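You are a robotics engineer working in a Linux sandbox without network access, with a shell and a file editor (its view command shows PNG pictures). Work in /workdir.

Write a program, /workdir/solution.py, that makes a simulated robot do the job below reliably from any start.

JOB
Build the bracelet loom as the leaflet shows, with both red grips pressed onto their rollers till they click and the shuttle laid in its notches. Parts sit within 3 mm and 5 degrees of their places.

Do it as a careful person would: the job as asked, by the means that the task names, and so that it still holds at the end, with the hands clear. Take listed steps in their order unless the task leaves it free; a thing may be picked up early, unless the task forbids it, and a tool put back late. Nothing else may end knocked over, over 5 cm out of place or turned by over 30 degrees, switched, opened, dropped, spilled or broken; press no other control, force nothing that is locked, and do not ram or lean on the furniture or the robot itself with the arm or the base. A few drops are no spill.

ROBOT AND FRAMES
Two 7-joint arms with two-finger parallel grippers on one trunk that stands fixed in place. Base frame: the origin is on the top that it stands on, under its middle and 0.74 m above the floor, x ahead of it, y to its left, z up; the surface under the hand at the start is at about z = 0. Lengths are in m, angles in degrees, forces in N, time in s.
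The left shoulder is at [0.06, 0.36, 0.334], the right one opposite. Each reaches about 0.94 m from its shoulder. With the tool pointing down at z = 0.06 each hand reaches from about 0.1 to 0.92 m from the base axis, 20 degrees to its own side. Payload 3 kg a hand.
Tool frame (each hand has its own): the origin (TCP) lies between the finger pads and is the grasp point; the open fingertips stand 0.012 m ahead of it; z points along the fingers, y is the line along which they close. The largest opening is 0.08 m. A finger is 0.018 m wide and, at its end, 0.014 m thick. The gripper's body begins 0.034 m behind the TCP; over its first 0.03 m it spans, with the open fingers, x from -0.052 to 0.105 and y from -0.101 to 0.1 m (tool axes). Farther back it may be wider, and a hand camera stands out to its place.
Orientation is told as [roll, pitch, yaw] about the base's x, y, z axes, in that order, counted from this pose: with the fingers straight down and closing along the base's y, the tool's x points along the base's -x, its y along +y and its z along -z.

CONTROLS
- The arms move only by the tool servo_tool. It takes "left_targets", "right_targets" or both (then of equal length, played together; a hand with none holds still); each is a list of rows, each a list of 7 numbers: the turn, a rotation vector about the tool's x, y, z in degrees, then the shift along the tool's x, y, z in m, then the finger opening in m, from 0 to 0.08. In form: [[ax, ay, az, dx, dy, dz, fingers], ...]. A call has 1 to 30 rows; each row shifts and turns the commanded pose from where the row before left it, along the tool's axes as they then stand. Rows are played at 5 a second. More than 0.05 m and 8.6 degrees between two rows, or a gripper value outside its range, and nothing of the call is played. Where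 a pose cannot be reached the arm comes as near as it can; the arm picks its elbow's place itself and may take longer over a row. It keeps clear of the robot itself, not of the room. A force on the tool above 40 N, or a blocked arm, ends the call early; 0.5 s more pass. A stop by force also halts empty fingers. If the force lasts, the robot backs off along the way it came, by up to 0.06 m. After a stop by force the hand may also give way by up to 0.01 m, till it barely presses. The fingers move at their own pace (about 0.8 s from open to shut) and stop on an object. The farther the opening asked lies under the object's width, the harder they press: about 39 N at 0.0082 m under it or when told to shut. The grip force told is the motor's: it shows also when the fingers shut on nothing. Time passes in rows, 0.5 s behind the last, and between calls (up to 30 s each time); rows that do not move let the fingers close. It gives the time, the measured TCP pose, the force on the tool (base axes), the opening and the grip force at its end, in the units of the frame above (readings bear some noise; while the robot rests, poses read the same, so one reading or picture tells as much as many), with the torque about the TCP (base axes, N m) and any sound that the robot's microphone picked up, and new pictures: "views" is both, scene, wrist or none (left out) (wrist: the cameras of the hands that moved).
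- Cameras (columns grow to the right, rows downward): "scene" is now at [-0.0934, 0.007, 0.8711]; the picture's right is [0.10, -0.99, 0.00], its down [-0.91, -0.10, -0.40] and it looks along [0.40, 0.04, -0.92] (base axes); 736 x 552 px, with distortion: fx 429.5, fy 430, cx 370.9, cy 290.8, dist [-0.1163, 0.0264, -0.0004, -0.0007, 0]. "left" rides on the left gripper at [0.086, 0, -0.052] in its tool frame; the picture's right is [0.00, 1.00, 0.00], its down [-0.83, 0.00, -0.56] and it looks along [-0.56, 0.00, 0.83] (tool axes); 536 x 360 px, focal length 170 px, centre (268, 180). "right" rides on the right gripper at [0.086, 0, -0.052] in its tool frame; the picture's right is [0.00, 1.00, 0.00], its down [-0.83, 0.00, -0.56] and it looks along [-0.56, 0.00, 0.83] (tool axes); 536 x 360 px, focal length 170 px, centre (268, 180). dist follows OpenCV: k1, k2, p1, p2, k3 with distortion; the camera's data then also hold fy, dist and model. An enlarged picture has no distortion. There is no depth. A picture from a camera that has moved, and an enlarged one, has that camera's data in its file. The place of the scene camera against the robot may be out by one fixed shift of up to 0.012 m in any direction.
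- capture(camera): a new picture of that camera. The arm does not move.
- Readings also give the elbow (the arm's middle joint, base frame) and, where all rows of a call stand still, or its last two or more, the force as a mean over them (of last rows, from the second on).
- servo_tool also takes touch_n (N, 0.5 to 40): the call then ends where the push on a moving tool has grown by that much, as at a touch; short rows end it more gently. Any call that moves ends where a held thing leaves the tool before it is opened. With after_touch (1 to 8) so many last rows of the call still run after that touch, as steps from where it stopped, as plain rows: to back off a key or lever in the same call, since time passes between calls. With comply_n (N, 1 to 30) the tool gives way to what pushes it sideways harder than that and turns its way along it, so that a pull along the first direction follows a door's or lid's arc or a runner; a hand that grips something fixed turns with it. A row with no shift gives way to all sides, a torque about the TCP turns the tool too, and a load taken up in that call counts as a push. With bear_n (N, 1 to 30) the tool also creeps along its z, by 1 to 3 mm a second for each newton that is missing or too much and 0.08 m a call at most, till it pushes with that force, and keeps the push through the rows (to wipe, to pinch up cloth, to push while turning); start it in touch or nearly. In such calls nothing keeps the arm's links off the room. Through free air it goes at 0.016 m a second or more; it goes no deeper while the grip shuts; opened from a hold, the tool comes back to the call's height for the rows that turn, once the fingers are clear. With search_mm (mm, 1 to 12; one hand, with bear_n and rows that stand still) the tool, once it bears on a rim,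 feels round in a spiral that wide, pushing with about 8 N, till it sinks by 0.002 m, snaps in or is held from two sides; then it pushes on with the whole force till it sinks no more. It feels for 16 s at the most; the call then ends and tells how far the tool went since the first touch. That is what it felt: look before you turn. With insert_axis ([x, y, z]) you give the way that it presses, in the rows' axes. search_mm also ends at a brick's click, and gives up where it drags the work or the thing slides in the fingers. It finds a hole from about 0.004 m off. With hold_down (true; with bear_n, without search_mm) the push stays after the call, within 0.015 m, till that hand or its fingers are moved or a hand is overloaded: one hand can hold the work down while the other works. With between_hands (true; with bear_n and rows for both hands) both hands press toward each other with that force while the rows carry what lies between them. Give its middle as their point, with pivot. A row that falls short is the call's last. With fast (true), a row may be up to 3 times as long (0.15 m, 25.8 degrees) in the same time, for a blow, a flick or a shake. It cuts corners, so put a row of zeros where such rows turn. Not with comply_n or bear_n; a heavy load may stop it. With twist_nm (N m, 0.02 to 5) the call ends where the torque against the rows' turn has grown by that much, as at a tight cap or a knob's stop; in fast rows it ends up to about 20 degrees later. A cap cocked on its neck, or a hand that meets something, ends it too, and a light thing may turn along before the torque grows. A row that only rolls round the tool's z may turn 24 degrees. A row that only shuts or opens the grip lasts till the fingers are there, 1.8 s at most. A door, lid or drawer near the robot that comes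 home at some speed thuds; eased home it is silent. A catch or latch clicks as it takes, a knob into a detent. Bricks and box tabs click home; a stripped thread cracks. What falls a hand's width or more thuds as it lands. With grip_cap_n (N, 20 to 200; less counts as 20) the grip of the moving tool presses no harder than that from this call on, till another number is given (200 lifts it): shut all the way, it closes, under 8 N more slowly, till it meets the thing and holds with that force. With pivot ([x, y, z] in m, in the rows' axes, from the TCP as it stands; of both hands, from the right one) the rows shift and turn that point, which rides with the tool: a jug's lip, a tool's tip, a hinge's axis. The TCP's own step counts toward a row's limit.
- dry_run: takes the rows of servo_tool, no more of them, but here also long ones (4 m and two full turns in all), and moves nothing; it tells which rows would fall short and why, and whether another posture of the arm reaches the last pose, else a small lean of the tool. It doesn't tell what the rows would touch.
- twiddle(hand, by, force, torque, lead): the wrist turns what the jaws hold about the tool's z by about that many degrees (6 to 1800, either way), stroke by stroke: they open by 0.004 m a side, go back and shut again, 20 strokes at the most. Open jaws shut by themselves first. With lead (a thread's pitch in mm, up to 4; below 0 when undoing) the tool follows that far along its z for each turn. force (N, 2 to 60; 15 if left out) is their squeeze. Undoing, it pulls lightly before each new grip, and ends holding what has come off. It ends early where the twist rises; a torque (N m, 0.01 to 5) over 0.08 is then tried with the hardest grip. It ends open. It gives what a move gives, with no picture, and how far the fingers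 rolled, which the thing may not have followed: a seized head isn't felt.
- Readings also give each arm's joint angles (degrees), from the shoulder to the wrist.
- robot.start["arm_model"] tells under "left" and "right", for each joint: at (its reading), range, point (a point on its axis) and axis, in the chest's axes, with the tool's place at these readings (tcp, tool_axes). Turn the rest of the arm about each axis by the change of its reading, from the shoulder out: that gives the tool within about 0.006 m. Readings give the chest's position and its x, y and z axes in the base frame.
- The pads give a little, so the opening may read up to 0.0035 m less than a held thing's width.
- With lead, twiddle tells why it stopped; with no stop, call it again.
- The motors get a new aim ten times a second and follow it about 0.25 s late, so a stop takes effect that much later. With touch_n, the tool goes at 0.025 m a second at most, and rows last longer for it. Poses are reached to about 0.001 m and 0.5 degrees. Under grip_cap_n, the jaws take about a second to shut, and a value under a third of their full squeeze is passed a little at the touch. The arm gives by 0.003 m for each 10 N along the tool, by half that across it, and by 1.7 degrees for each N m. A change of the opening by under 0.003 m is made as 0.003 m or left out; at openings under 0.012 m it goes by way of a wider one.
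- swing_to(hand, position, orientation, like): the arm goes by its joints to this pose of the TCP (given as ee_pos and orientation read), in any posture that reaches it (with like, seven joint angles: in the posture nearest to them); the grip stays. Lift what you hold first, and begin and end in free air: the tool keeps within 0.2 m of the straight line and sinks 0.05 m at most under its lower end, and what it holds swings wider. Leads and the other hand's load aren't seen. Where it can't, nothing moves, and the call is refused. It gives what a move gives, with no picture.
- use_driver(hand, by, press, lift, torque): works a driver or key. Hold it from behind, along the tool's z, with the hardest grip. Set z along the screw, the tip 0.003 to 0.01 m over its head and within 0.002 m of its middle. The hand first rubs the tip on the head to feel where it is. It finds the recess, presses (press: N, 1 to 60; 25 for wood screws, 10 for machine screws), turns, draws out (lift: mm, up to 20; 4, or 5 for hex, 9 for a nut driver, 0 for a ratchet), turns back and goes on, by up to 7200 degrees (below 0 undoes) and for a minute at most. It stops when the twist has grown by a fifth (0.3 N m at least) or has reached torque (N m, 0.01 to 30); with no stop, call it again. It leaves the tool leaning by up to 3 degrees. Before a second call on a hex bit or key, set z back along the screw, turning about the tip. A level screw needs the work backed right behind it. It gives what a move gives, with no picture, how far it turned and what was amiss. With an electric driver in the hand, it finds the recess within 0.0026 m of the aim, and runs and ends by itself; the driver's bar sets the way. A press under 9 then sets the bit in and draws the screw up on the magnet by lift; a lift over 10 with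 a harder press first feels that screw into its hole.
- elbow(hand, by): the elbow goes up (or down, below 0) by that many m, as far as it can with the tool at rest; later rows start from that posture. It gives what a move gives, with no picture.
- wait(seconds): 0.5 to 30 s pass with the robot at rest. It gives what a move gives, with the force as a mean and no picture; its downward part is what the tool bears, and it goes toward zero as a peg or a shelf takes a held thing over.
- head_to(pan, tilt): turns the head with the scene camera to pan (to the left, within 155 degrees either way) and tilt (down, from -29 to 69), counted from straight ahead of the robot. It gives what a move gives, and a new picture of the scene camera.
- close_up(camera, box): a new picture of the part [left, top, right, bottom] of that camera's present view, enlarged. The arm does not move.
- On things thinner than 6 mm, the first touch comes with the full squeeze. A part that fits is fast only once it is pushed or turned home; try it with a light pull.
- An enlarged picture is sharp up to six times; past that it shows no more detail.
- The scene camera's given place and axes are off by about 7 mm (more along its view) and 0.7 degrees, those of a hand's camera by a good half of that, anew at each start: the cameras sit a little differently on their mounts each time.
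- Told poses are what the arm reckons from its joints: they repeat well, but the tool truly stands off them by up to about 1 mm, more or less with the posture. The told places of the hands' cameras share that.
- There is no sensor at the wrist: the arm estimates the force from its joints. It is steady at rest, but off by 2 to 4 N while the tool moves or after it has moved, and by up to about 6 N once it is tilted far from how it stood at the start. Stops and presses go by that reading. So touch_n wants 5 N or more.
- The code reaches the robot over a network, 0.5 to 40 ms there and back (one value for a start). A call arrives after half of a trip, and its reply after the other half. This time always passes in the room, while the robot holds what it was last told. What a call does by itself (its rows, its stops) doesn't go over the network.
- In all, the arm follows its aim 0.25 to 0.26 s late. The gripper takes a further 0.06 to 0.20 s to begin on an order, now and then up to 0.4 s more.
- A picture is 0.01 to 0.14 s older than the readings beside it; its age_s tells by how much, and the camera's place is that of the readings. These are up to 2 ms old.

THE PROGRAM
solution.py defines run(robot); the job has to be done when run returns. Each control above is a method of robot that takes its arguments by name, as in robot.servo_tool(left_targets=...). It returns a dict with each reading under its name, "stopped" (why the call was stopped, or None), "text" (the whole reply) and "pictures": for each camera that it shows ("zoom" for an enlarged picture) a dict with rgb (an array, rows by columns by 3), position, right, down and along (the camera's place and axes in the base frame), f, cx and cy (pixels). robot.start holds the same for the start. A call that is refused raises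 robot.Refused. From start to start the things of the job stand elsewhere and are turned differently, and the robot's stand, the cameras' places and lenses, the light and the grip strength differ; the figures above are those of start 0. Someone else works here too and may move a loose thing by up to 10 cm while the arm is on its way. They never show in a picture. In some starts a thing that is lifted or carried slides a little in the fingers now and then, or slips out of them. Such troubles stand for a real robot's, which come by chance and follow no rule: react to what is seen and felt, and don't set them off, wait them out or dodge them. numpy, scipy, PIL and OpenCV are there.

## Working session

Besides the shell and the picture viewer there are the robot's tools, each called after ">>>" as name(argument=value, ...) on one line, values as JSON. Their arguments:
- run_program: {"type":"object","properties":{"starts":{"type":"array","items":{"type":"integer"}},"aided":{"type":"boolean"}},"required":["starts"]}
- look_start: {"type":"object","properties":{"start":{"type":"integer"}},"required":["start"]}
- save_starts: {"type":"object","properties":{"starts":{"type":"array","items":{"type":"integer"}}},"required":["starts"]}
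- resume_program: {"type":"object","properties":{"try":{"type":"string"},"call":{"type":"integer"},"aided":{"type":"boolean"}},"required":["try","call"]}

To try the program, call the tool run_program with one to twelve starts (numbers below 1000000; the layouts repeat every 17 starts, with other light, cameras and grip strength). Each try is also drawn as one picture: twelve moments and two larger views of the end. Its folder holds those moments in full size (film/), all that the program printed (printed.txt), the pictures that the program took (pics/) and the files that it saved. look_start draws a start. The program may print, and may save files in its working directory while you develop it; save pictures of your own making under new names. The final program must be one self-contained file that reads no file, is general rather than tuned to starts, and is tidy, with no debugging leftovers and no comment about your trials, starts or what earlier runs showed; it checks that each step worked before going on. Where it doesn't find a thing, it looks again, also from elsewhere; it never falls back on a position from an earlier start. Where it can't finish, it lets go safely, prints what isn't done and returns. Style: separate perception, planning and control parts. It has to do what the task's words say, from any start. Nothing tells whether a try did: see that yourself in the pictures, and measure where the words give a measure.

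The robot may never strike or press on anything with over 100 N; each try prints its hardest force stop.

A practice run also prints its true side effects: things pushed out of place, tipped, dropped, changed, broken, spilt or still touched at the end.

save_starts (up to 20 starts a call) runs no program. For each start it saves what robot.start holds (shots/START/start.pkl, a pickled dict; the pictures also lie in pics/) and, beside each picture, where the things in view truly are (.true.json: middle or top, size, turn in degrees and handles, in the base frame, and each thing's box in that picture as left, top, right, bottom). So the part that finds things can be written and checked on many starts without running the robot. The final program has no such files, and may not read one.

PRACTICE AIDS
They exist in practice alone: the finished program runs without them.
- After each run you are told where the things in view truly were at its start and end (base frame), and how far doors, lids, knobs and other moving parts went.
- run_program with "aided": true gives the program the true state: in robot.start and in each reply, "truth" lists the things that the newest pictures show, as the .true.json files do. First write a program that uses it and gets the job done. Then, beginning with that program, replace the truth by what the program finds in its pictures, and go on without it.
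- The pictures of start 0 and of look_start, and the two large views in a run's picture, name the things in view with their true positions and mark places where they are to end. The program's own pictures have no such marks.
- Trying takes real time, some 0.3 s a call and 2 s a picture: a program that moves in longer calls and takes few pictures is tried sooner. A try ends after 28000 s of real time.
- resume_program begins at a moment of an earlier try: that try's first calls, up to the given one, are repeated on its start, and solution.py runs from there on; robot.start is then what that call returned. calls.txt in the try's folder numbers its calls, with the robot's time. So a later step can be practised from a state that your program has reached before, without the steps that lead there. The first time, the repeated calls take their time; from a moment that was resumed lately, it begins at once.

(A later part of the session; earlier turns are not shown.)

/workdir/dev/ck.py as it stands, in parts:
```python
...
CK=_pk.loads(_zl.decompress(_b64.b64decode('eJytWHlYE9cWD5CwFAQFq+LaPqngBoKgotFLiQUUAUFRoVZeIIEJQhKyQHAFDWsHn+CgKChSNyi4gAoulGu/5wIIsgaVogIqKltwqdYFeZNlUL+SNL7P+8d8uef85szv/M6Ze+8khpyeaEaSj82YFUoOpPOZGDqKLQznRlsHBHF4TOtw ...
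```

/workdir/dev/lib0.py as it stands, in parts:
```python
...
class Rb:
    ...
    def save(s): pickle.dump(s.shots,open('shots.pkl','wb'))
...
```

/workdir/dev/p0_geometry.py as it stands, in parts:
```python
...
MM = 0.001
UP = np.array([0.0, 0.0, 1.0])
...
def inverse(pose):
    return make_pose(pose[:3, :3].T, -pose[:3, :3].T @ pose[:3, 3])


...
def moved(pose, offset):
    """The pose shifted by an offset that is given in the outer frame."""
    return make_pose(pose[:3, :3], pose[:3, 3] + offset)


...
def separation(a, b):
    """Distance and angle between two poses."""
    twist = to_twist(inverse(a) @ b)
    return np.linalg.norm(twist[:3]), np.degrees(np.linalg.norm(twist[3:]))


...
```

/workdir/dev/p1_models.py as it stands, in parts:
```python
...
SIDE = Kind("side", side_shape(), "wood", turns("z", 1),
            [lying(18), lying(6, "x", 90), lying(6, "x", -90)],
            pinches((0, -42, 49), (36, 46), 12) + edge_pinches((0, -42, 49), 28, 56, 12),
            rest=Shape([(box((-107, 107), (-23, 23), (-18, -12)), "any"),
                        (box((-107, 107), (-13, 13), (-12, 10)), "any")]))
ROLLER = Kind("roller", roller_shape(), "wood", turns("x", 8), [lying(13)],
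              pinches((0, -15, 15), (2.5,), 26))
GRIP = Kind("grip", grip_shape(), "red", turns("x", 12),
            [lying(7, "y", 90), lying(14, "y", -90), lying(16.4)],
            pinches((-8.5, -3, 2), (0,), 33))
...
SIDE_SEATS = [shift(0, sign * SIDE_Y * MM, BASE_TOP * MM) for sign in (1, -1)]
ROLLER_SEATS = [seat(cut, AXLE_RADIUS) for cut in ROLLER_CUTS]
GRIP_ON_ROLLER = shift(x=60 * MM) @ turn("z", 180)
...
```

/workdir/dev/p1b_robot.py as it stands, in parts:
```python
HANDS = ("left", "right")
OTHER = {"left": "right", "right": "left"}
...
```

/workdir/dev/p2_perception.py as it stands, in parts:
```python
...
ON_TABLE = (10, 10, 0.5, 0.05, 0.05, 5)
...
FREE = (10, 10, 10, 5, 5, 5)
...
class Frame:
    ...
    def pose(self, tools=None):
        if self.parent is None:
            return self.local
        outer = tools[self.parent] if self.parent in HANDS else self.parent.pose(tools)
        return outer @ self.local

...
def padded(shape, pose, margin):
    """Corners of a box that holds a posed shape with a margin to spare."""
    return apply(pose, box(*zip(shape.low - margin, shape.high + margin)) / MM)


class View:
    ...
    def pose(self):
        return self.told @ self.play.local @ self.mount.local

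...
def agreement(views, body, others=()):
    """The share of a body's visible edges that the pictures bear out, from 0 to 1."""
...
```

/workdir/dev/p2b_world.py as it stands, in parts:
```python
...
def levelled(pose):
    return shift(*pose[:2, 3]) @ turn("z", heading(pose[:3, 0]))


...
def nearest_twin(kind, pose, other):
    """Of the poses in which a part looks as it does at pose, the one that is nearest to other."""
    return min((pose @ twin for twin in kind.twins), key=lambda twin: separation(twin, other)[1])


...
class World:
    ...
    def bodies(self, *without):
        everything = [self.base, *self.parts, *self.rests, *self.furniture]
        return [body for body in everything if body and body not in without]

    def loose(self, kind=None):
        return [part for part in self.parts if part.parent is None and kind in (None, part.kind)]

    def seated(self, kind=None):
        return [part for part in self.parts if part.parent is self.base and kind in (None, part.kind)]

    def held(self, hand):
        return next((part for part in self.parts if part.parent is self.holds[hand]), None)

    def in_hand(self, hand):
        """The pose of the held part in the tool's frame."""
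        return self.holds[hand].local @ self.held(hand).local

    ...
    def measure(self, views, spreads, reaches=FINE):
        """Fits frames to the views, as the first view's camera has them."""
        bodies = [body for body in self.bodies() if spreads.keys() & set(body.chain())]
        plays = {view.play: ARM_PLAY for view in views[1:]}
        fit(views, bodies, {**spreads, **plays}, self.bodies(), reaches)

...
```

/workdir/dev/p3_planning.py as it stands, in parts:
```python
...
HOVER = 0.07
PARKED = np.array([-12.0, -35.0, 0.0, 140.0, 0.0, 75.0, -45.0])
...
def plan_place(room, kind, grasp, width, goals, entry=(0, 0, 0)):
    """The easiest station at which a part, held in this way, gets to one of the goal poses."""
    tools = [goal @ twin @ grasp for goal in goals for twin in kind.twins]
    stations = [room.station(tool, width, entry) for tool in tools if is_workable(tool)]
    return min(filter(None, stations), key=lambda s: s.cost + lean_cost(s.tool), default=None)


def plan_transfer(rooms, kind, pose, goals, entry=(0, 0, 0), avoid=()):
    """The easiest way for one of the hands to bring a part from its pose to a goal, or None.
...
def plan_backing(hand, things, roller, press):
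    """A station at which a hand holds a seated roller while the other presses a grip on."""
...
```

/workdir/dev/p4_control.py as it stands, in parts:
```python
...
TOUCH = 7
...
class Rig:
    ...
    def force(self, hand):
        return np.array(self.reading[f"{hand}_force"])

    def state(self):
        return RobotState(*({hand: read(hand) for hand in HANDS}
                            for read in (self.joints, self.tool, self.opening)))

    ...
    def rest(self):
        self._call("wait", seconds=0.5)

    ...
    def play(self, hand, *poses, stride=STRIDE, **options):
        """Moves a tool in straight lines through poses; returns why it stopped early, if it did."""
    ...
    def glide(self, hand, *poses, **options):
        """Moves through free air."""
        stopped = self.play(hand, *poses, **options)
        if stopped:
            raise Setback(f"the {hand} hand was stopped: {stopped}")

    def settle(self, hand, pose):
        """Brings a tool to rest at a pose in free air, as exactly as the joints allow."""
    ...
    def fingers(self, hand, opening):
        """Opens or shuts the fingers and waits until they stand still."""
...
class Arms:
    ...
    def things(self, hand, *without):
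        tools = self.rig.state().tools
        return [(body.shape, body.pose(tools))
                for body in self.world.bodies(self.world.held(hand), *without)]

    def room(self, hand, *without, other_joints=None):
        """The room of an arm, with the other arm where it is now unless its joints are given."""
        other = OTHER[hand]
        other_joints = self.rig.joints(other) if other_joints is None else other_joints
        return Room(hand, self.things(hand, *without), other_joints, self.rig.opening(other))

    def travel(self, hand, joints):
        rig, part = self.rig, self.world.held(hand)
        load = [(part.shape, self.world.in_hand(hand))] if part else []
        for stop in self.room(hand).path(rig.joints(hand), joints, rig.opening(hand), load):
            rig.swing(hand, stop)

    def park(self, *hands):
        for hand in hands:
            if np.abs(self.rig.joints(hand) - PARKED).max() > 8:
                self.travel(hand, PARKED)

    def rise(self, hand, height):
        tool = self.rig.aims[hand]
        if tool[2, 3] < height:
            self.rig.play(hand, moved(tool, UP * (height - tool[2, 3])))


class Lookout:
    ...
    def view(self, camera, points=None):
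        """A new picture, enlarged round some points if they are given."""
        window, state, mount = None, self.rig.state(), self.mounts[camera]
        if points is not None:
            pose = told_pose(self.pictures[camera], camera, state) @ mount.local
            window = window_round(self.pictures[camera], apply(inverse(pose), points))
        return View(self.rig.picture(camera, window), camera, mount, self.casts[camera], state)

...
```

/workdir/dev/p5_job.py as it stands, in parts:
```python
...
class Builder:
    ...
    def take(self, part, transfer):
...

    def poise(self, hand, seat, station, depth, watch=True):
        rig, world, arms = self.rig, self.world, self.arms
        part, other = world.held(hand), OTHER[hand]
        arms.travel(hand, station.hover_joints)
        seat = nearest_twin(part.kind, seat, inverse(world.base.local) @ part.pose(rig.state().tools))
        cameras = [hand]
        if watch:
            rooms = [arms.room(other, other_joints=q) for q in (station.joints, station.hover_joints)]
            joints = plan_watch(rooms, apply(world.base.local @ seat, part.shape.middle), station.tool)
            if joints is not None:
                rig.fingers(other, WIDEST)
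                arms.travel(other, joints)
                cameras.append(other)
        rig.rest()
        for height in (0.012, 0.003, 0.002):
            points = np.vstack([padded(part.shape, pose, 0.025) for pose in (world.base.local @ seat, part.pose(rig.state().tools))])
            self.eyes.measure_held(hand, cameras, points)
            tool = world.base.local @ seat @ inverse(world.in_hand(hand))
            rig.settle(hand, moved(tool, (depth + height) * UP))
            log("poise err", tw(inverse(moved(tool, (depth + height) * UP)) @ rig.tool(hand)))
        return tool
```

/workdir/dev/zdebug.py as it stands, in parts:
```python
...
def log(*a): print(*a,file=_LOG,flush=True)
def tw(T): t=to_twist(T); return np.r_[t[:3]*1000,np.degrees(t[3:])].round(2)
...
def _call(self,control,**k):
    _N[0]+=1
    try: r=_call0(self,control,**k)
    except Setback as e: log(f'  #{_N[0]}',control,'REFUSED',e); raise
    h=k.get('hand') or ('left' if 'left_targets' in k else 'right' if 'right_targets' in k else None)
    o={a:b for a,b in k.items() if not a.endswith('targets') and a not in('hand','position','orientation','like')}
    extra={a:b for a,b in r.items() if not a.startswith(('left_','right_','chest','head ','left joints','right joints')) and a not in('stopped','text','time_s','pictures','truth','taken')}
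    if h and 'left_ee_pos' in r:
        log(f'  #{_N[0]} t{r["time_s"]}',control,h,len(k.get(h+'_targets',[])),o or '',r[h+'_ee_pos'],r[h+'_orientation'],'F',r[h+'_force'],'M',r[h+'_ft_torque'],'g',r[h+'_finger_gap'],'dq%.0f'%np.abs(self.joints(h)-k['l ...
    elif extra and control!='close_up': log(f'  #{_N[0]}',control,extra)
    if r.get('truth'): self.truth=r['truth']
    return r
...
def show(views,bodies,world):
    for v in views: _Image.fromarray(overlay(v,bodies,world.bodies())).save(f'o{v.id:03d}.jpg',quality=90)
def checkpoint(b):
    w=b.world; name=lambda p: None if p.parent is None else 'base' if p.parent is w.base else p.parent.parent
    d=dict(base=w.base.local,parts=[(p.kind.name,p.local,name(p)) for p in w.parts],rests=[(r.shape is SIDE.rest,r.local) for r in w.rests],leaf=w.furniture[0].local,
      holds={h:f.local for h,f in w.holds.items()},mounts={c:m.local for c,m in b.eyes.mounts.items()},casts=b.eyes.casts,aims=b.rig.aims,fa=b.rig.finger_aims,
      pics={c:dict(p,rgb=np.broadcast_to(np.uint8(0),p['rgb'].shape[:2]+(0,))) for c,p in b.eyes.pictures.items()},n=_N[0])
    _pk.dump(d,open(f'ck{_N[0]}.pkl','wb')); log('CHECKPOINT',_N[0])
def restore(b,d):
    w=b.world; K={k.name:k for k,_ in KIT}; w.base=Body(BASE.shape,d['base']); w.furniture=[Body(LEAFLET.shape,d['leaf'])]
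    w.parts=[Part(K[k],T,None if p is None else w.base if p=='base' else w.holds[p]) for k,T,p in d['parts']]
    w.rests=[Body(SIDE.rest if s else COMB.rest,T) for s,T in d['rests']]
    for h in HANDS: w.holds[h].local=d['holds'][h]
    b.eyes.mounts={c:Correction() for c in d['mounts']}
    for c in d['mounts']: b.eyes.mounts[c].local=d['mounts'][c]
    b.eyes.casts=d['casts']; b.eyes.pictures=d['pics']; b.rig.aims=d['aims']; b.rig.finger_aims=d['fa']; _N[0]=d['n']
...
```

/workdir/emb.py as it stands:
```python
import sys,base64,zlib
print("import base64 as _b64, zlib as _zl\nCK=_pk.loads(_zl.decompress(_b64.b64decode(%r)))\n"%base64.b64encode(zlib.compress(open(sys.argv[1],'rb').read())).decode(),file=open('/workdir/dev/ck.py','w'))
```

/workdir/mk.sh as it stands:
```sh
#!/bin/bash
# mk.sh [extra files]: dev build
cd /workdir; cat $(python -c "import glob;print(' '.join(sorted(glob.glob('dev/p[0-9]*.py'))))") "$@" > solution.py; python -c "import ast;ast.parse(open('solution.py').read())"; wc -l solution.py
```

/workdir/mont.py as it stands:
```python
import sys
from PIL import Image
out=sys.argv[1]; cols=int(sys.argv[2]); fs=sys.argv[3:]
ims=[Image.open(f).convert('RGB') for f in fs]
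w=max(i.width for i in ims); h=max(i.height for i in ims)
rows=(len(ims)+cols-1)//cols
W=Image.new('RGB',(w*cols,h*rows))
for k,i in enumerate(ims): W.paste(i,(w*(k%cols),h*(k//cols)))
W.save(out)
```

View /tmp/a.png

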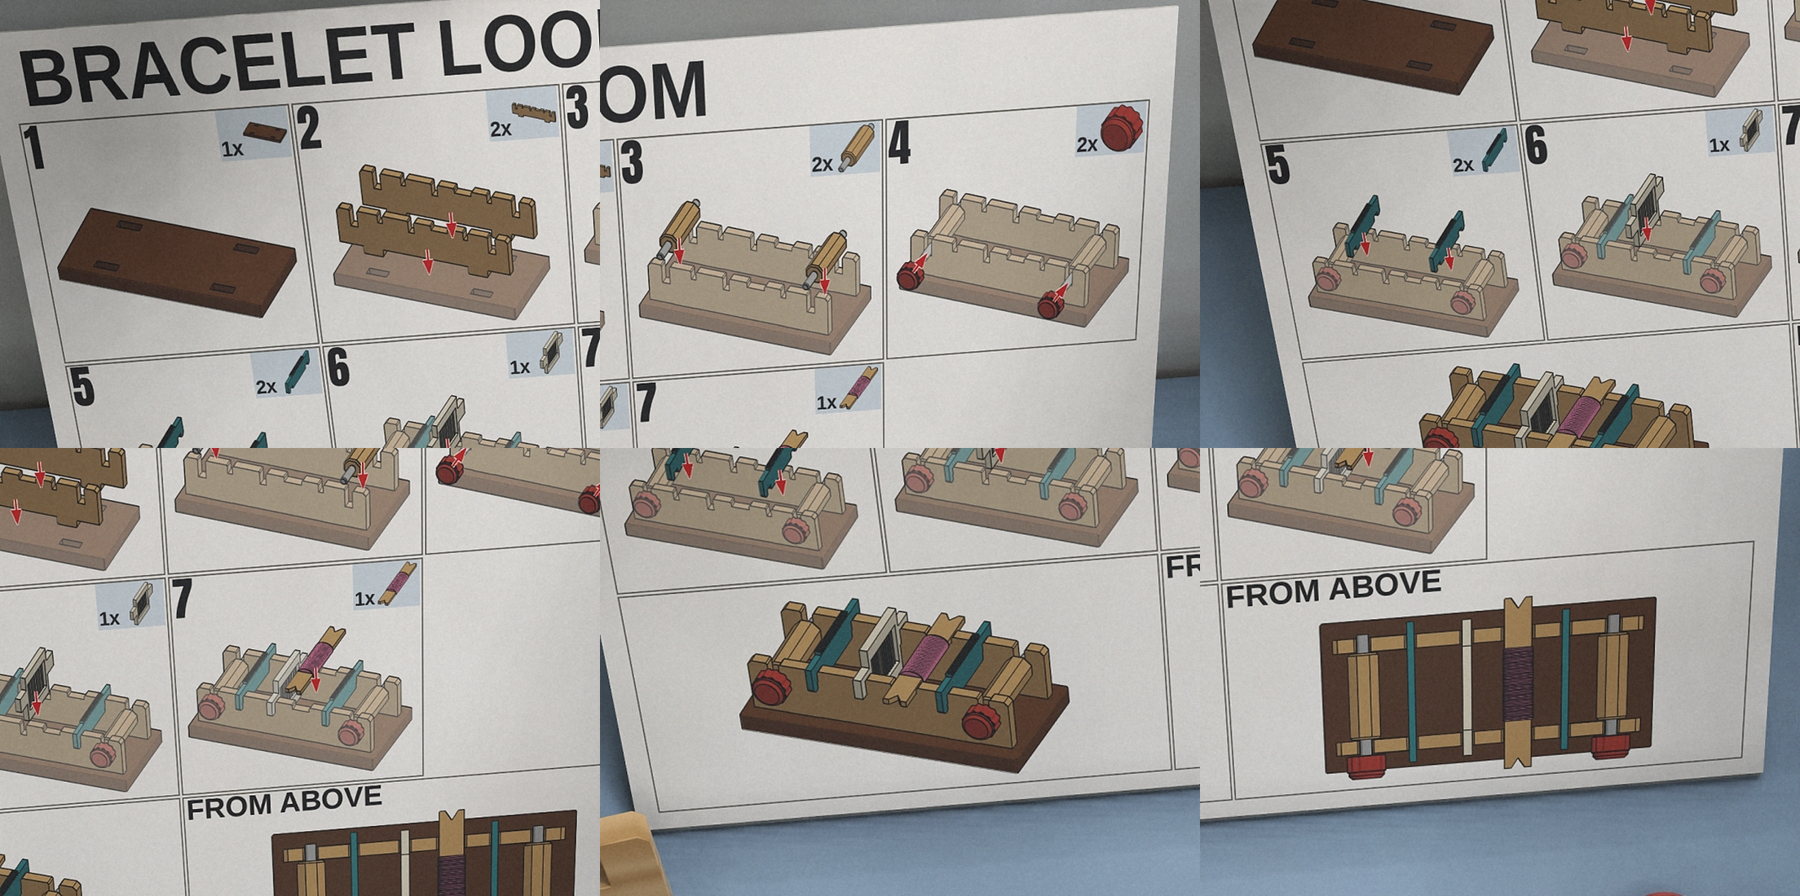

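```bash
cd /workdir; cat >> dev/p5_job.py <<'EOF'

    def feel_in(self, hand, tool, direction, force=10):
        """Pushes the held part along a direction to where the tool should end; returns what is left."""
        rig = self.rig

        def left():
            return (tool[:3, 3] - rig.tool(hand)[:3, 3]) @ direction

        for _ in range(3):
            before = left()
            rig.play(hand, moved(rig.aims[hand], (before + 3.5 * MM) * direction), stride=2 * MM, touch_n=TOUCH)
            log("felt", round(left() * 1000, 2), tw(inverse(tool) @ rig.tool(hand)))
            if left() < 1.5 * MM:
                break
            rig.play(hand, rig.aims[hand], rig.aims[hand], bear_n=force, search_mm=3,
                     insert_axis=(direction @ rig.aims[hand][:3, :3]).tolist())
            log("searched", round(left() * 1000, 2), tw(inverse(tool) @ rig.tool(hand)))
            if left() < 1.5 * MM or left() > before - MM:
                break
        return left()

    def let_go(self, hand, opening):
        rig, world = self.rig, self.world
        part = world.held(hand)
        part.parent, part.local = world.base, inverse(world.base.local) @ part.pose(rig.state().tools)
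        rig.aims[hand] = rig.tool(hand)
        rig.fingers(hand, opening)
        rig.glide(hand, moved(rig.aims[hand], HOVER * UP), stride=0.015)

    def inspect(self, part, seat, cameras):
        world = self.world
        self.rig.rest()
        seat = nearest_twin(part.kind, seat, part.local)
        log("reckoned", tw(inverse(seat) @ part.local))
        views = [self.eyes.view(c, padded(part.shape, part.pose(), 0.025)) for c in cameras]
        world.base.local = levelled(world.base.local)
        world.measure(views, {world.base: ON_TABLE, part: FREE})
        log("INSPECT", part.kind.name, tw(inverse(seat) @ part.local), [round(agreement([v], part, world.bodies()), 2) for v in views])
        show(views, [world.base, *world.seated()], world)
        part.local = seat
EOF
cat > dev/e8.py <<'EOF'
def run(robot):
    b=Builder(robot); rig,w=b.rig,b.world
    restore(b,CK)
    for kind,seats,depth in ((SIDE,SIDE_SEATS,.012),(ROLLER,ROLLER_SEATS,.034)):
      for seat in seats:
        trs=[(plan_transfer([b.arms.room(h,p,other_joints=PARKED) for h in HANDS],kind,p.local,[w.base.local@seat]),p) for p in w.loose(kind)]
        tr,part=min((t for t in trs if t[0]),key=lambda t:t[0].cost); h=tr.hand
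        log('=====',kind.name,h,tr.cost)
        b.arms.park(OTHER[h])
        b.take(part,tr)
        tool=b.poise(h,seat,tr.place,depth)
        b.feel_in(h,tool,-UP)
        b.let_go(h,tr.place.opening)
        b.inspect(part,seat,[h,OTHER[h]]); checkpoint(b)
    b.arms.park(*HANDS); checkpoint(b)
EOF
python emb.py runs/008_start20/ck40.pkl; ./mk.sh dev/zdebug.py dev/ck.py dev/e8.py; timeout 500 python dev/t_plan.py 3
```

```text
1712 solution.py
3 -14 5s si:l1.2/15 si:l0.2 ro:l1.7/15 ro:r2.5/15 gr:r5.2/45+1.6 gr:r5.1/45+XXX co:l1.8 co:r2.2 he:l0.5 sh:r2.5
3 166 6s si:l0.2 si:l1.2/15 ro:r1.9 ro:r2.3/15 gr:XXX gr:XXX co:l3.5/15 co:r2.1 he:l0.9 sh:r3.0
```

>>> resume_program(try="008_start20", call=40, aided=true)

```text
start 20: the program ran to its end; ended at 220 s after 129 calls; force stops 0; side effects: none; picture: runs/015_start20/film.png
truly, at the start (base frame, m): loom base middle [0.233, 0.06, 0.011], turned 76.0 degrees; loom side middle [0.418, 0.403, 0.04], turned -100.0 degrees; warp roller middle [0.413, -0.329, 0.013], turned -80.0 degrees; warp comb middle [0.322, -0.223, 0.022], turned -86.0 degrees; loom side middle [0.482, 0.392, 0.04], turned -100.0 degrees; warp roller middle [0.301, -0.42, 0.013], turned -70.0 degrees; warp comb middle [0.372, -0.219, 0.022], turned -86.0 degrees; heddle middle [0.427, -0.216, 0.042], turned -86.0 degrees; shuttle middle [0.243, 0.286, 0.009], turned 146.0 degrees; roller grip middle [0.414, -0.086, 0.011], turned 111.0 degrees; roller grip middle [0.341, -0.499, 0.011], turned -50.0 degrees; leaflet middle [0.634, 0.05, 0.133], turned -90.0 degrees; parts rest middle [0.375, -0.219, 0.009], turned -86.0 degrees; parts rest middle [0.45, 0.397, 0.014], turned -100.0 degrees
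truly, at the end (base frame, m): loom base middle [0.233, 0.06, 0.011], turned 76.0 degrees; loom side middle [0.277, 0.049, 0.044], turned 76.0 degrees; warp roller middle [0.214, -0.044, 0.057], turned 76.0 degrees; warp comb middle [0.322, -0.223, 0.022], turned -86.0 degrees; loom side middle [0.189, 0.071, 0.044], turned 76.0 degrees; warp roller middle [0.264, 0.16, 0.057], turned 76.0 degrees; warp comb middle [0.372, -0.219, 0.022], turned -86.0 degrees; heddle middle [0.427, -0.216, 0.042], turned -86.0 degrees; shuttle middle [0.243, 0.286, 0.009], turned 146.0 degrees; roller grip middle [0.414, -0.086, 0.011], turned 111.0 degrees; roller grip middle [0.341, -0.499, 0.011], turned -50.0 degrees; parts rest middle [0.448, 0.398, 0.014], turned -100.0 degrees
```

```bash
cd /workdir; grep -v '^  #' runs/015_start20/log.txt | cut -c1-220; grep -E "STOP|\{'" runs/015_start20/log.txt | cut -c1-330 | grep STOP
```

```text
===== side left 1.1569057342224967
confirm side 0.99 [ 0.06 -1.96  0.    0.    0.   -0.02]
confirm side 0.97 [ 0.17 -0.28  0.    0.    0.    0.02]
held [0.939 0.883 0.962 0.98 ] hold [ 0.19  1.09 -0.73  0.03  0.04  0.05] base [-0.56 -0.83 -0.08 -0.01  0.02 -0.02] play [ 0.27 -0.22 -1.3 ]
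poise err [-0.01  0.23 -0.46  0.19 -0.24 -0.13]
held [0.951 0.912 0.97  0.905] hold [ 0.08  1.11 -0.59  0.06  0.01  0.08] base [-0.   -0.44 -0.18 -0.    0.05 -0.01] play [ 0.29 -0.45 -1.59]
poise err [-0.13 -0.51 -0.32  0.22 -0.24 -0.12]
held [0.955 0.923 0.973 0.857] hold [-0.07  1.16 -0.53 -0.02 -0.03  0.05] base [-0.03  0.17 -0.42  0.    0.08 -0.03] play [ 0.46 -0.68 -1.49]
poise err [-0.3  -0.01  0.01  0.14 -0.25 -0.18]
felt 1.01 [-0.23  0.35 -1.11  0.11 -0.05 -0.08]
reckoned [-0.54 -0.3   1.01  0.09  0.05  0.11]
INSPECT side [-0.38  0.02  0.75  0.22 -0.12  0.02] [np.float64(0.98), np.float64(0.96)]
CHECKPOINT 71
===== side left 0.15601643353939526
confirm side 0.98 [ 0.05 -2.69  0.    0.    0.   -0.08]
confirm side 0.96 [-0.54 -0.26  0.    0.    0.    0.02]
held [0.972 0.913 0.832 0.633] hold [ 0.71  1.12 -0.84  0.03  0.03  0.06] base [0.19 0.36 0.36 0.05 0.01 0.01] play [ 0.26 -0.08 -1.1 ]
poise err [ 0.02 -0.58  0.08  0.08 -0.16 -0.14]
held [0.965 0.946 0.675 0.513] hold [ 0.88  1.06 -0.91  0.15  0.04  0.07] base [-0.05 -0.33  0.78  0.06  0.01  0.05] play [ 0.28 -0.06 -1.2 ]
poise err [-0.4  -0.11 -0.08  0.19 -0.15 -0.08]
held [0.966 0.935 0.632 0.46 ] hold [ 0.94  1.01 -0.9   0.24  0.05  0.08] base [ 0.03 -0.29  0.8   0.05  0.01 -0.  ] play [ 0.21 -0.17 -1.29]
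poise err [ 0.09  0.16  0.25 -0.21  0.06 -0.07]
felt 0.25 [ 0.33  0.31 -0.25 -0.11  0.06 -0.07]
reckoned [ 0.37 -0.38  0.25 -0.11 -0.06  0.07]
INSPECT side [ 0.28 -0.    0.06  0.4  -0.04  0.08] [np.float64(0.98), np.float64(0.91)]
CHECKPOINT 101
===== roller left 1.685465996772693
confirm roller 0.93 [ 1.47 -1.39  0.    0.    0.    0.16]
confirm roller 0.91 [-0.07  0.08  0.    0.    0.    0.03]
held [0.926 0.892 0.859 0.289] hold [ 0.78  0.96 -0.36 -0.01 -0.32  0.13] base [ 1.09 -0.12  0.57 -0.01 -0.05 -0.02] play [-0.98  0.    0.76]
poise err [-0.2  -0.5   0.08 -0.15 -0.11  0.11]
held [0.922 0.884 0.875 0.285] hold [ 0.66  1.   -0.34 -0.01  0.07  0.21] base [-0.22  0.06  0.6   0.   -0.07  0.01] play [-0.85 -0.07  0.76]
poise err [ 0.18 -0.25  0.13 -0.14  0.26  0.2 ]
held [0.874 0.907 0.908 0.289] hold [ 0.58  0.98 -0.39 -0.01  0.03  0.21] base [ 0.18  0.06  0.74 -0.01 -0.06  0.01] play [-0.99  0.1   0.87]
poise err [ 0.22 -0.36 -0.46 -0.14  0.23  0.21]
felt 0.1 [-0.38  0.08 -0.21 -0.12  0.03  0.12]
reckoned [ 0.42  0.08  0.1   0.08  0.03 -0.14]
INSPECT roller [ 0.55 -0.59  0.12  2.34 -0.01 -0.33] [np.float64(0.83), np.float64(0.93)]
CHECKPOINT 133
===== roller right 2.533521890123225
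confirm roller 0.86 [-0.94 -2.82  0.    0.    0.    0.23]
confirm roller 0.9 [0.28 0.18 0.   0.   0.   0.07]
held [0.88  0.81  0.92  0.777] hold [ 1.07  0.63 -0.84  0.04  0.02 -0.34] base [-1.44  1.22  0.77  0.06 -0.03  0.02] play [-0.84  0.36  0.97]
poise err [ 0.33  0.45  0.23  0.07 -0.01  0.2 ]
held [0.876 0.861 0.944 0.732] hold [ 1.1   0.66 -0.77  0.06 -0.09 -0.4 ] base [-0.34  0.05  0.62  0.06 -0.02 -0.01] play [-0.78  0.38  1.28]
poise err [-0.47  0.4  -0.19  0.09 -0.23  0.14]
held [0.877 0.807 0.956 0.699] hold [ 1.11  0.68 -0.75  0.07  0.09 -0.41] base [-0.19  0.18  0.74  0.06 -0.02 -0.05] play [-0.61  0.51  1.37]
poise err [-0.35  0.32  0.2   0.12  0.06  0.07]
felt -0.08 [ 0.17 -0.22  0.13  0.12  0.06  0.07]
reckoned [ 0.2   0.21 -0.07  0.13 -0.06 -0.04]
INSPECT roller [-1.15 -0.76 -0.33  1.8  -0.4   0.23] [np.float64(0.89), np.float64(0.9)]
CHECKPOINT 166
CHECKPOINT 169
  #66 t85.0 servo_tool left 9 {'touch_n': 7} [0.1894, 0.0705, 0.0581] [-0.1, 15.0, -104.0] F [-0.2, 1.7, -0.1] M [-0.17, 0.0, -0.07] g 0.0119  STOP stopped in row 9 (left hand): the force on the tool changed by as much as was asked; the commanded pose now lies on the row's line, as far along as the tool got {'stopped in row 9 (l
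  #96 t121.3 servo_tool left 9 {'touch_n': 7} [0.2767, 0.0487, 0.0581] [0.3, 0.1, -103.9] F [0.3, 0.7, 1.1] M [-0.16, 0.06, -0.07] g 0.0119  STOP stopped in row 9 (left hand): the force on the tool changed by as much as was asked; the commanded pose now lies on the row's line, as far along as the tool got {'stopped in row 9 (lef
  #127 t164.0 servo_tool left 21 {'touch_n': 7} [0.209, -0.0419, 0.06] [0.2, 15.0, -14.0] F [1.6, 2.2, 2.2] M [-0.16, 0.16, 0.09] g 0.0255  STOP stopped in row 21 (left hand): the force on the tool changed by as much as was asked; the commanded pose now lies on the row's line, as far along as the tool got {'stopped in row 21 (le
  #160 t207.5 servo_tool right 20 {'touch_n': 7} [0.2429, 0.166, 0.0594] [-0.2, 15.0, 165.3] F [-0.3, 1.8, 2.4] M [-0.2, -0.01, -0.07] g 0.0255  STOP stopped in row 20 (right hand): the force on the tool changed by as much as was asked; the commanded pose now lies on the row's line, as far along as the tool got {'stopped in row 
```

View /workdir/runs/015_start20/film.png

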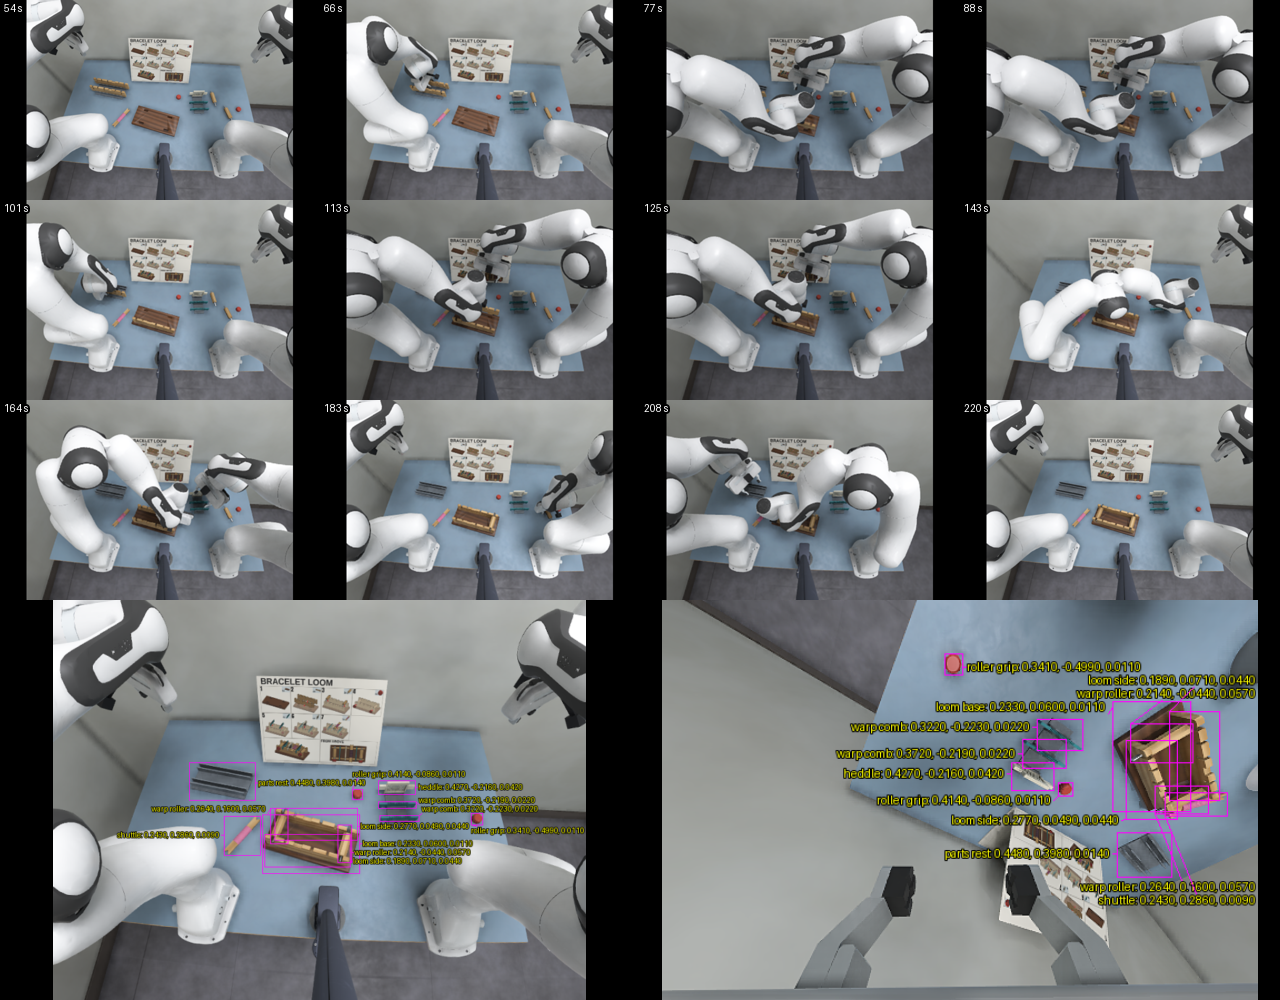

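```bash
cd /workdir; python - <<'EOF'
import re
s=open('dev/p5_job.py').read()
s=s.replace("def poise(self, hand, seat, station, depth, watch=True):","def poise(self, hand, seat, station, depth, watch=True, direction=-UP, cameras=()):")
s=s.replace("cameras = [hand]\n","cameras = [hand, *cameras]\n")
s=s.replace("(depth + height) * UP","-(depth + height) * direction")
open('dev/p5_job.py','w').write(s)
s=open('dev/zdebug.py').read()
s=s.replace("('left_','right_','chest',","('stopped','left_','right_','chest',").replace("'STOP '+r['stopped'] if","'STOP '+r['stopped'].replace('; the commanded pose now lies on the row\\'s line, as far along as the tool got','').replace('the force on the tool changed by as much as was asked','touch') if")
open('dev/zdebug.py','w').write(s)
EOF
cat > dev/e9.py <<'EOF'
def run(robot):
    b=Builder(robot); rig,w=b.rig,b.world
    restore(b,CK)
    seat=ROLLER_SEATS[0]@GRIP_ON_ROLLER; roller=w.seated(ROLLER)[0]
    roller=min(w.seated(ROLLER),key=lambda r:separation(r.local,ROLLER_SEATS[0])[0])
    d=w.base.local[:3,1]
    trs=[(plan_transfer([b.arms.room(h,p,other_joints=PARKED) for h in HANDS],GRIP,p.local,[w.base.local@seat],tuple(-.025*d)),p) for p in w.loose(GRIP)]
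    tr,part=min((t for t in trs if t[0]),key=lambda t:t[0].cost); h=tr.hand; o=OTHER[h]
    log('=====',h,tr.cost,tw(tr.grasp))
    back=plan_backing(o,b.arms.things(o,part,roller),w.base.local@ROLLER_SEATS[0],tr.place)
    b.take(part,tr); checkpoint(b)
    b.arms.travel(h,tr.place.hover_joints)
    rig.fingers(o,back.opening); b.arms.travel(o,back.hover_joints); checkpoint(b)
    tool=b.poise(h,seat,tr.place,.015,False,d,[o]); checkpoint(b)
    rig.glide(o,back.tool,touch_n=TOUCH); rig.settle(o,back.tool); rig.fingers(o,0); checkpoint(b)
    for k in range(16):
        rig.play(h,*[moved(rig.aims[h],.0015*d)]*4)
        log(k,((rig.tool(h)-tool)[:3,3]@w.base.local[:3,:3]*1000).round(1),rig.force(h)@w.base.local[:3,:3],rig.force(o)@w.base.local[:3,:3],((rig.tool(o)-back.tool)[:3,3]@w.base.local[:3,:3]*1000).round(1))
        if abs(rig.force(h)@d)>28: break
        if k%4==0: show([b.eyes.view(h,padded(GRIP.shape,w.base.local@seat,.025))],[part,roller],w)
    show([b.eyes.view(h,padded(GRIP.shape,w.base.local@seat,.025))],[part,roller],w)
    b.let_go(h,tr.place.opening)
    rig.fingers(o,back.opening); b.arms.rise(o,.14)
    b.inspect(part,seat,[h,o])
    b.arms.park(h,o)
EOF
python emb.py runs/015_start20/ck169.pkl; ./mk.sh dev/zdebug.py dev/ck.py dev/e9.py
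```

```text
1722 solution.py
```

>>> resume_program(try="015_start20", call=169, aided=true)

```text
start 20: the program crashed; ended at 242 s after 14 calls; force stops 0; side effects: loom knob is still touched; picture: runs/016_start20/film.png
truly, at the start (base frame, m): loom base middle [0.233, 0.06, 0.011], turned 76.0 degrees; loom side middle [0.418, 0.403, 0.04], turned -100.0 degrees; warp roller middle [0.413, -0.329, 0.013], turned -80.0 degrees; warp comb middle [0.322, -0.223, 0.022], turned -86.0 degrees; loom side middle [0.482, 0.392, 0.04], turned -100.0 degrees; warp roller middle [0.301, -0.42, 0.013], turned -70.0 degrees; warp comb middle [0.372, -0.219, 0.022], turned -86.0 degrees; heddle middle [0.427, -0.216, 0.042], turned -86.0 degrees; shuttle middle [0.243, 0.286, 0.009], turned 146.0 degrees; roller grip middle [0.414, -0.086, 0.011], turned 111.0 degrees; roller grip middle [0.341, -0.499, 0.011], turned -50.0 degrees; leaflet middle [0.634, 0.05, 0.133], turned -90.0 degrees; parts rest middle [0.375, -0.219, 0.009], turned -86.0 degrees; parts rest middle [0.45, 0.397, 0.014], turned -100.0 degrees
truly, at the end (base frame, m): loom base middle [0.233, 0.06, 0.011], turned 76.0 degrees; loom side middle [0.277, 0.049, 0.044], turned 76.0 degrees; warp roller middle [0.214, -0.044, 0.057], turned 76.0 degrees; warp comb middle [0.322, -0.223, 0.022], turned -86.0 degrees; loom side middle [0.189, 0.071, 0.044], turned 76.0 degrees; warp roller middle [0.264, 0.16, 0.057], turned 76.0 degrees; warp comb middle [0.372, -0.219, 0.022], turned -86.0 degrees; heddle middle [0.427, -0.216, 0.042], turned -86.0 degrees; shuttle middle [0.243, 0.286, 0.009], turned 146.0 degrees; roller grip middle [0.293, -0.064, 0.126],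 turned -104.0 degrees; roller grip middle [0.341, -0.499, 0.011], turned -50.0 degrees; parts rest middle [0.375, -0.219, 0.009], turned -86.0 degrees; leaflet middle [0.634, 0.05, 0.133], turned -90.0 degrees; parts rest middle [0.448, 0.398, 0.014], turned -100.0 degrees
Traceback (most recent call last):
  File "solution.py", line 1710, in run
    rig.fingers(o,back.opening); b.arms.travel(o,back.hover_joints); checkpoint(b)
                                 ~~~~~~~~~~~~~^^^^^^^^^^^^^^^^^^^^^
  File "solution.py", line 1424, in travel
    for stop in self.room(hand).path(rig.joints(hand), joints, rig.opening(hand), load):
                ~~~~~~~~~~~~~~~~~~~~^^^^^^^^^^^^^^^^^^^^^^^^^^^^^^^^^^^^^^^^^^^^^^^^^^^
  File "solution.py", line 1150, in path
    raise Setback(f"no clear way for the {self.hand} arm")
<run_path>.Setback: no clear way for the left arm
```

```bash
cd /workdir; ls runs/016_start20/*.pkl; grep -v '^  #' runs/016_start20/log.txt | cut -c1-200; cat > dev/e9.py <<'EOF'
def run(robot):
    b=Builder(robot); rig,w=b.rig,b.world
    restore(b,CK)
    seat=ROLLER_SEATS[0]@GRIP_ON_ROLLER; h='right'; o='left'; part=w.held(h)
    roller=min(w.seated(ROLLER),key=lambda r:separation(r.local,ROLLER_SEATS[0])[0])
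    d=w.base.local[:3,1]
    place=plan_place(b.arms.room(h),GRIP,inverse(w.in_hand(h)),.033,[w.base.local@seat],tuple(-.025*d))
    tool=b.poise(h,seat,place,.015,True,d); checkpoint(b)
    for k in range(14):
        rig.play(h,*[moved(rig.aims[h],.0015*d)]*4)
        log(k,((rig.tool(h)-tool)[:3,3]@w.base.local[:3,:3]*1000).round(1),rig.force(h)@w.base.local[:3,:3])
        if abs(rig.force(h)@d)>28: break
        if k%3==1:
            show([b.eyes.view(h,padded(GRIP.shape,w.base.local@seat,.025))],[part,roller],w)
            log([(t['name'],t['centre'],t['yaw']) for t in rig.truth if t['name'] in('loom base','roller grip')])
EOF
python emb.py runs/016_start20/ck18*.pkl; ./mk.sh dev/zdebug.py dev/ck.py dev/e9.py
```

```text
runs/016_start20/ck181.pkl
runs/016_start20/views.pkl
===== right 5.230536748359469 [ -8.5    0.     0.   -28.65 119.82 -69.18]
confirm grip 0.87 [-0.    2.47 -2.07 -0.34  0.    0.  ]
confirm grip 0.84 [ 0.   -0.1   0.01  0.31  0.   -0.  ]
CHECKPOINT 181
1712 solution.py
```

>>> resume_program(try="016_start20", call=181, aided=true)

```text
start 20: the program ran to its end; ended at 268 s after 31 calls; force stops 0; side effects: loom knob is still touched; picture: runs/017_start20/film.png
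truly, at the start (base frame, m): loom base middle [0.233, 0.06, 0.011], turned 76.0 degrees; loom side middle [0.418, 0.403, 0.04], turned -100.0 degrees; warp roller middle [0.413, -0.329, 0.013], turned -80.0 degrees; warp comb middle [0.322, -0.223, 0.022], turned -86.0 degrees; loom side middle [0.482, 0.392, 0.04], turned -100.0 degrees; warp roller middle [0.301, -0.42, 0.013], turned -70.0 degrees; warp comb middle [0.372, -0.219, 0.022], turned -86.0 degrees; heddle middle [0.427, -0.216, 0.042], turned -86.0 degrees; shuttle middle [0.243, 0.286, 0.009], turned 146.0 degrees; roller grip middle [0.414, -0.086, 0.011], turned 111.0 degrees; roller grip middle [0.341, -0.499, 0.011], turned -50.0 degrees; leaflet middle [0.634, 0.05, 0.133], turned -90.0 degrees; parts rest middle [0.375, -0.219, 0.009], turned -86.0 degrees; parts rest middle [0.45, 0.397, 0.014], turned -100.0 degrees
truly, at the end (base frame, m): loom base middle [0.233, 0.06, 0.011], turned 76.0 degrees; loom side middle [0.276, 0.049, 0.044], turned 76.0 degrees; warp roller middle [0.21, -0.042, 0.058], turned 76.0 degrees; warp comb middle [0.322, -0.223, 0.022], turned -86.0 degrees; loom side middle [0.187, 0.072, 0.044], turned 76.0 degrees; warp roller middle [0.261, 0.161, 0.058], turned 76.0 degrees; warp comb middle [0.372, -0.219, 0.022], turned -86.0 degrees; heddle middle [0.427, -0.216, 0.042], turned -86.0 degrees; shuttle middle [0.243, 0.286, 0.009], turned 146.0 degrees; roller grip middle [0.266, -0.056, 0.057], turned -105.0 degrees; roller grip middle [0.341, -0.499, 0.011], turned -50.0 degrees; parts rest middle [0.375, -0.219, 0.009], turned -86.0 degrees; leaflet middle [0.634, 0.05, 0.133], turned -90.0 degrees; parts rest middle [0.448, 0.398, 0.014], turned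 -100.0 degrees
```

```bash
cd /workdir; R=$(ls -d runs/* | tail -1); grep -v '^  #' $R/log.txt | cut -c1-220; grep -E "STOP|\{'" $R/log.txt | cut -c1-330; python mont.py /tmp/a.png 3 $(ls $R/o*.jpg | tail -7 | head -6); python -c "
from PIL import Image; i=Image.open('/tmp/a.png'); i.resize((1800,int(1800*i.height/i.width))).save('/tmp/a.png')"
```

```text
held [0.761 0.831 0.421 0.885] hold [ 0.96  0.5  -0.15  0.01  0.35  0.02] base [ 0.64 -1.83  0.23  0.03 -0.02  0.  ] play [ 0.03 -0.41 -0.25]
poise err [-0.07 -0.28  0.39 -0.36  0.28 -0.02]
held [0.783 0.514 0.436 0.793] hold [ 0.82  0.64 -0.22  0.01 -0.5   0.03] base [-0.19  0.12  0.39  0.04  0.02 -0.09] play [-0.07 -0.24 -0.25]
poise err [ 0.67 -0.37  0.33  0.08 -0.16  0.18]
held [0.773 0.741 0.204 0.793] hold [ 0.84  0.59 -0.19  0.01 -0.38  0.03] base [0.05 0.03 0.17 0.05 0.02 0.02] play [-0.08 -0.4  -0.26]
poise err [ 0.42  0.1  -0.    0.09 -0.03  0.2 ]
CHECKPOINT 193
0 [  0.1 -15.9  -0.1] [-1.741 -1.268 -0.199]
1 [  0.4 -14.    0. ] [-1.594 -1.849  0.101]
[('loom base', [0.233, 0.06, 0.011], 76.0), ('roller grip', [0.283, -0.06, 0.056], -105.0), ('roller grip', [0.341, -0.499, 0.011], -50.0)]
2 [ -0.3 -12.7  -0.4] [-1.642 -2.067  0.901]
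3 [ -0.  -11.1   0. ] [-0.335 -1.117  0.301]
4 [ 0.3 -9.3 -0.1] [-1.234 -0.829  0.2  ]
[('loom base', [0.233, 0.06, 0.011], 76.0), ('roller grip', [0.278, -0.059, 0.057], -105.0), ('roller grip', [0.341, -0.499, 0.011], -50.0)]
5 [-0.2 -7.8 -0. ] [-0.336 -1.116  0.601]
6 [-0.1 -6.6 -0.3] [-0.559  0.17   2.1  ]
7 [ 0.1 -4.4  0.1] [-0.846 -0.73   1.2  ]
[('loom base', [0.233, 0.06, 0.011], 76.0), ('roller grip', [0.274, -0.058, 0.057], -105.0), ('roller grip', [0.341, -0.499, 0.011], -50.0)]
8 [ 0. -3. -0.] [-0.966 -1.07   1.201]
9 [ 0.3 -1.5 -0.1] [-0.993 -0.56   1.6  ]
10 [ 0.   0.3 -0.2] [-0.751 -0.292  1.7  ]
[('loom base', [0.233, 0.06, 0.011], 76.0), ('roller grip', [0.269, -0.057, 0.057], -105.0), ('roller grip', [0.341, -0.499, 0.011], -50.0)]
11 [-0.3  0.9 -0.2] [-1.67  -1.145  1.801]
12 [-0.1  2.3 -0. ] [-0.717 -2.864  0.902]
13 [0.1 3.4 0.5] [-0.443 -4.754  2.004]
[('loom base', [0.233, 0.06, 0.011], 76.0), ('roller grip', [0.266, -0.056, 0.057], -105.0), ('roller grip', [0.341, -0.499, 0.011], -50.0)]
```

View /tmp/a.png

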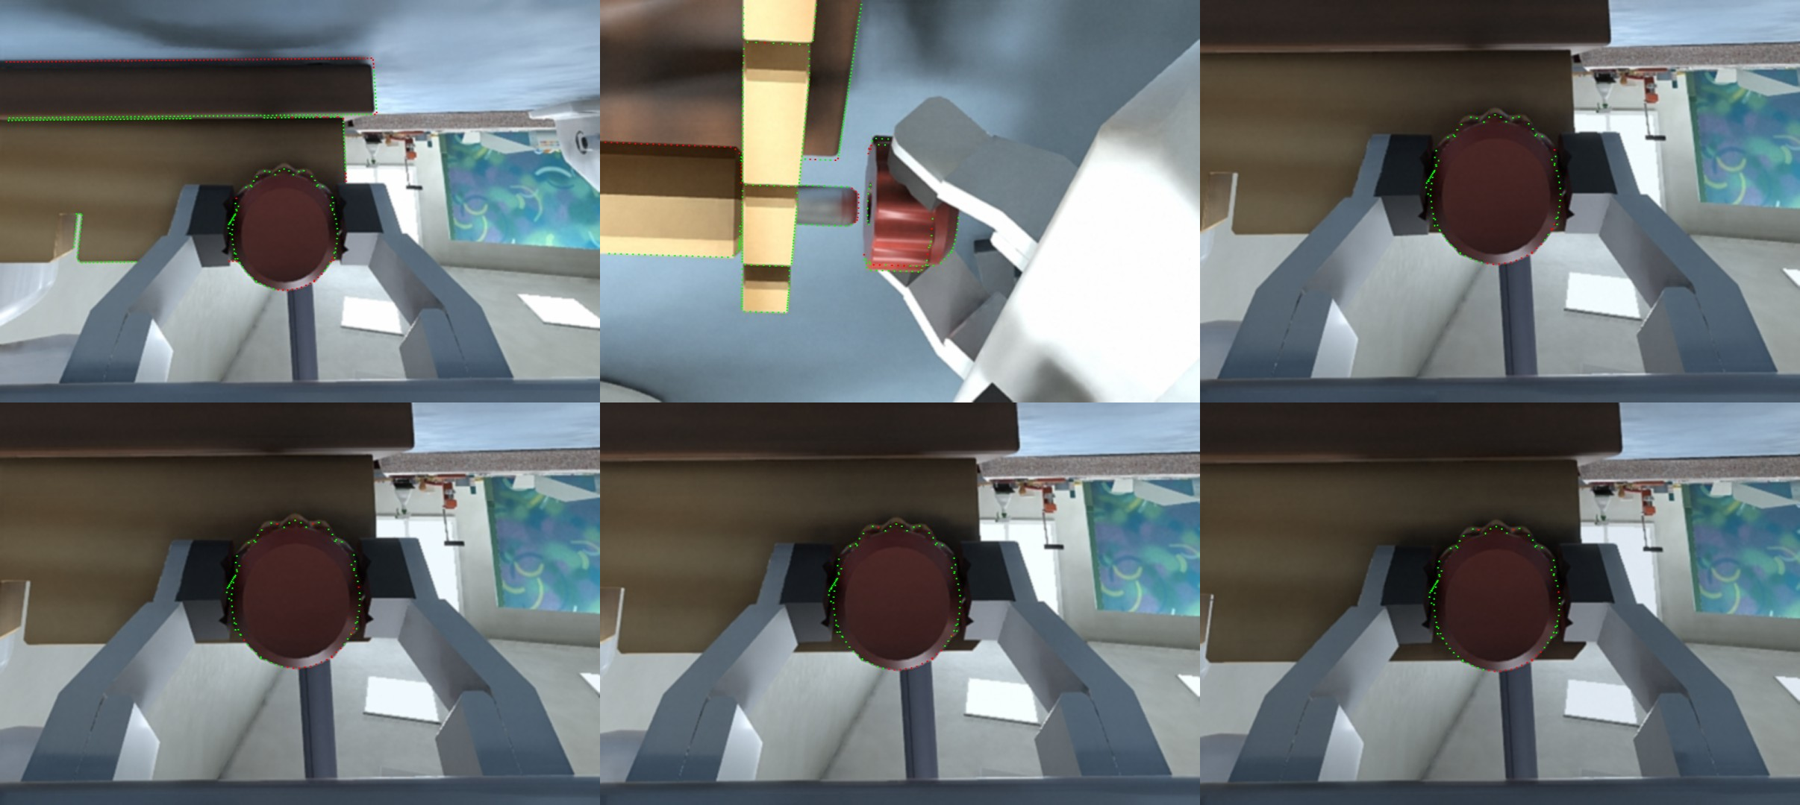

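```bash
cd /workdir; cat > dev/e9.py <<'EOF'
def run(robot):
    b=Builder(robot); rig,w=b.rig,b.world
    restore(b,CK)
    seat=ROLLER_SEATS[0]@GRIP_ON_ROLLER; h='right'; o='left'; part=w.held(h)
    roller=min(w.seated(ROLLER),key=lambda r:separation(r.local,ROLLER_SEATS[0])[0])
    d=w.base.local[:3,1]; tool=moved(rig.aims[h],.017*d)
    rig.play(h,moved(rig.aims[h],.010*d),stride=.002)
    for k in range(12):
        rig.play(h,*[moved(rig.aims[h],.002*d)]*4)
        log(k,((rig.tool(h)-tool)[:3,3]@w.base.local[:3,:3]*1000).round(1),rig.force(h)@w.base.local[:3,:3])
        if k%2==1:
            show([b.eyes.view(o,padded(GRIP.shape,w.base.local@seat,.045))],[part,roller],w)
            log([(t['name'][-4:],t['centre'],t['yaw'],t['tilt']) for t in rig.truth if t['name'][-4:] in('base','grip','side','ller') and abs(t['centre'][1])<.1])
EOF
python emb.py runs/017_start20/ck193.pkl; ./mk.sh dev/zdebug.py dev/ck.py dev/e9.py
```

```text
1710 solution.py
```

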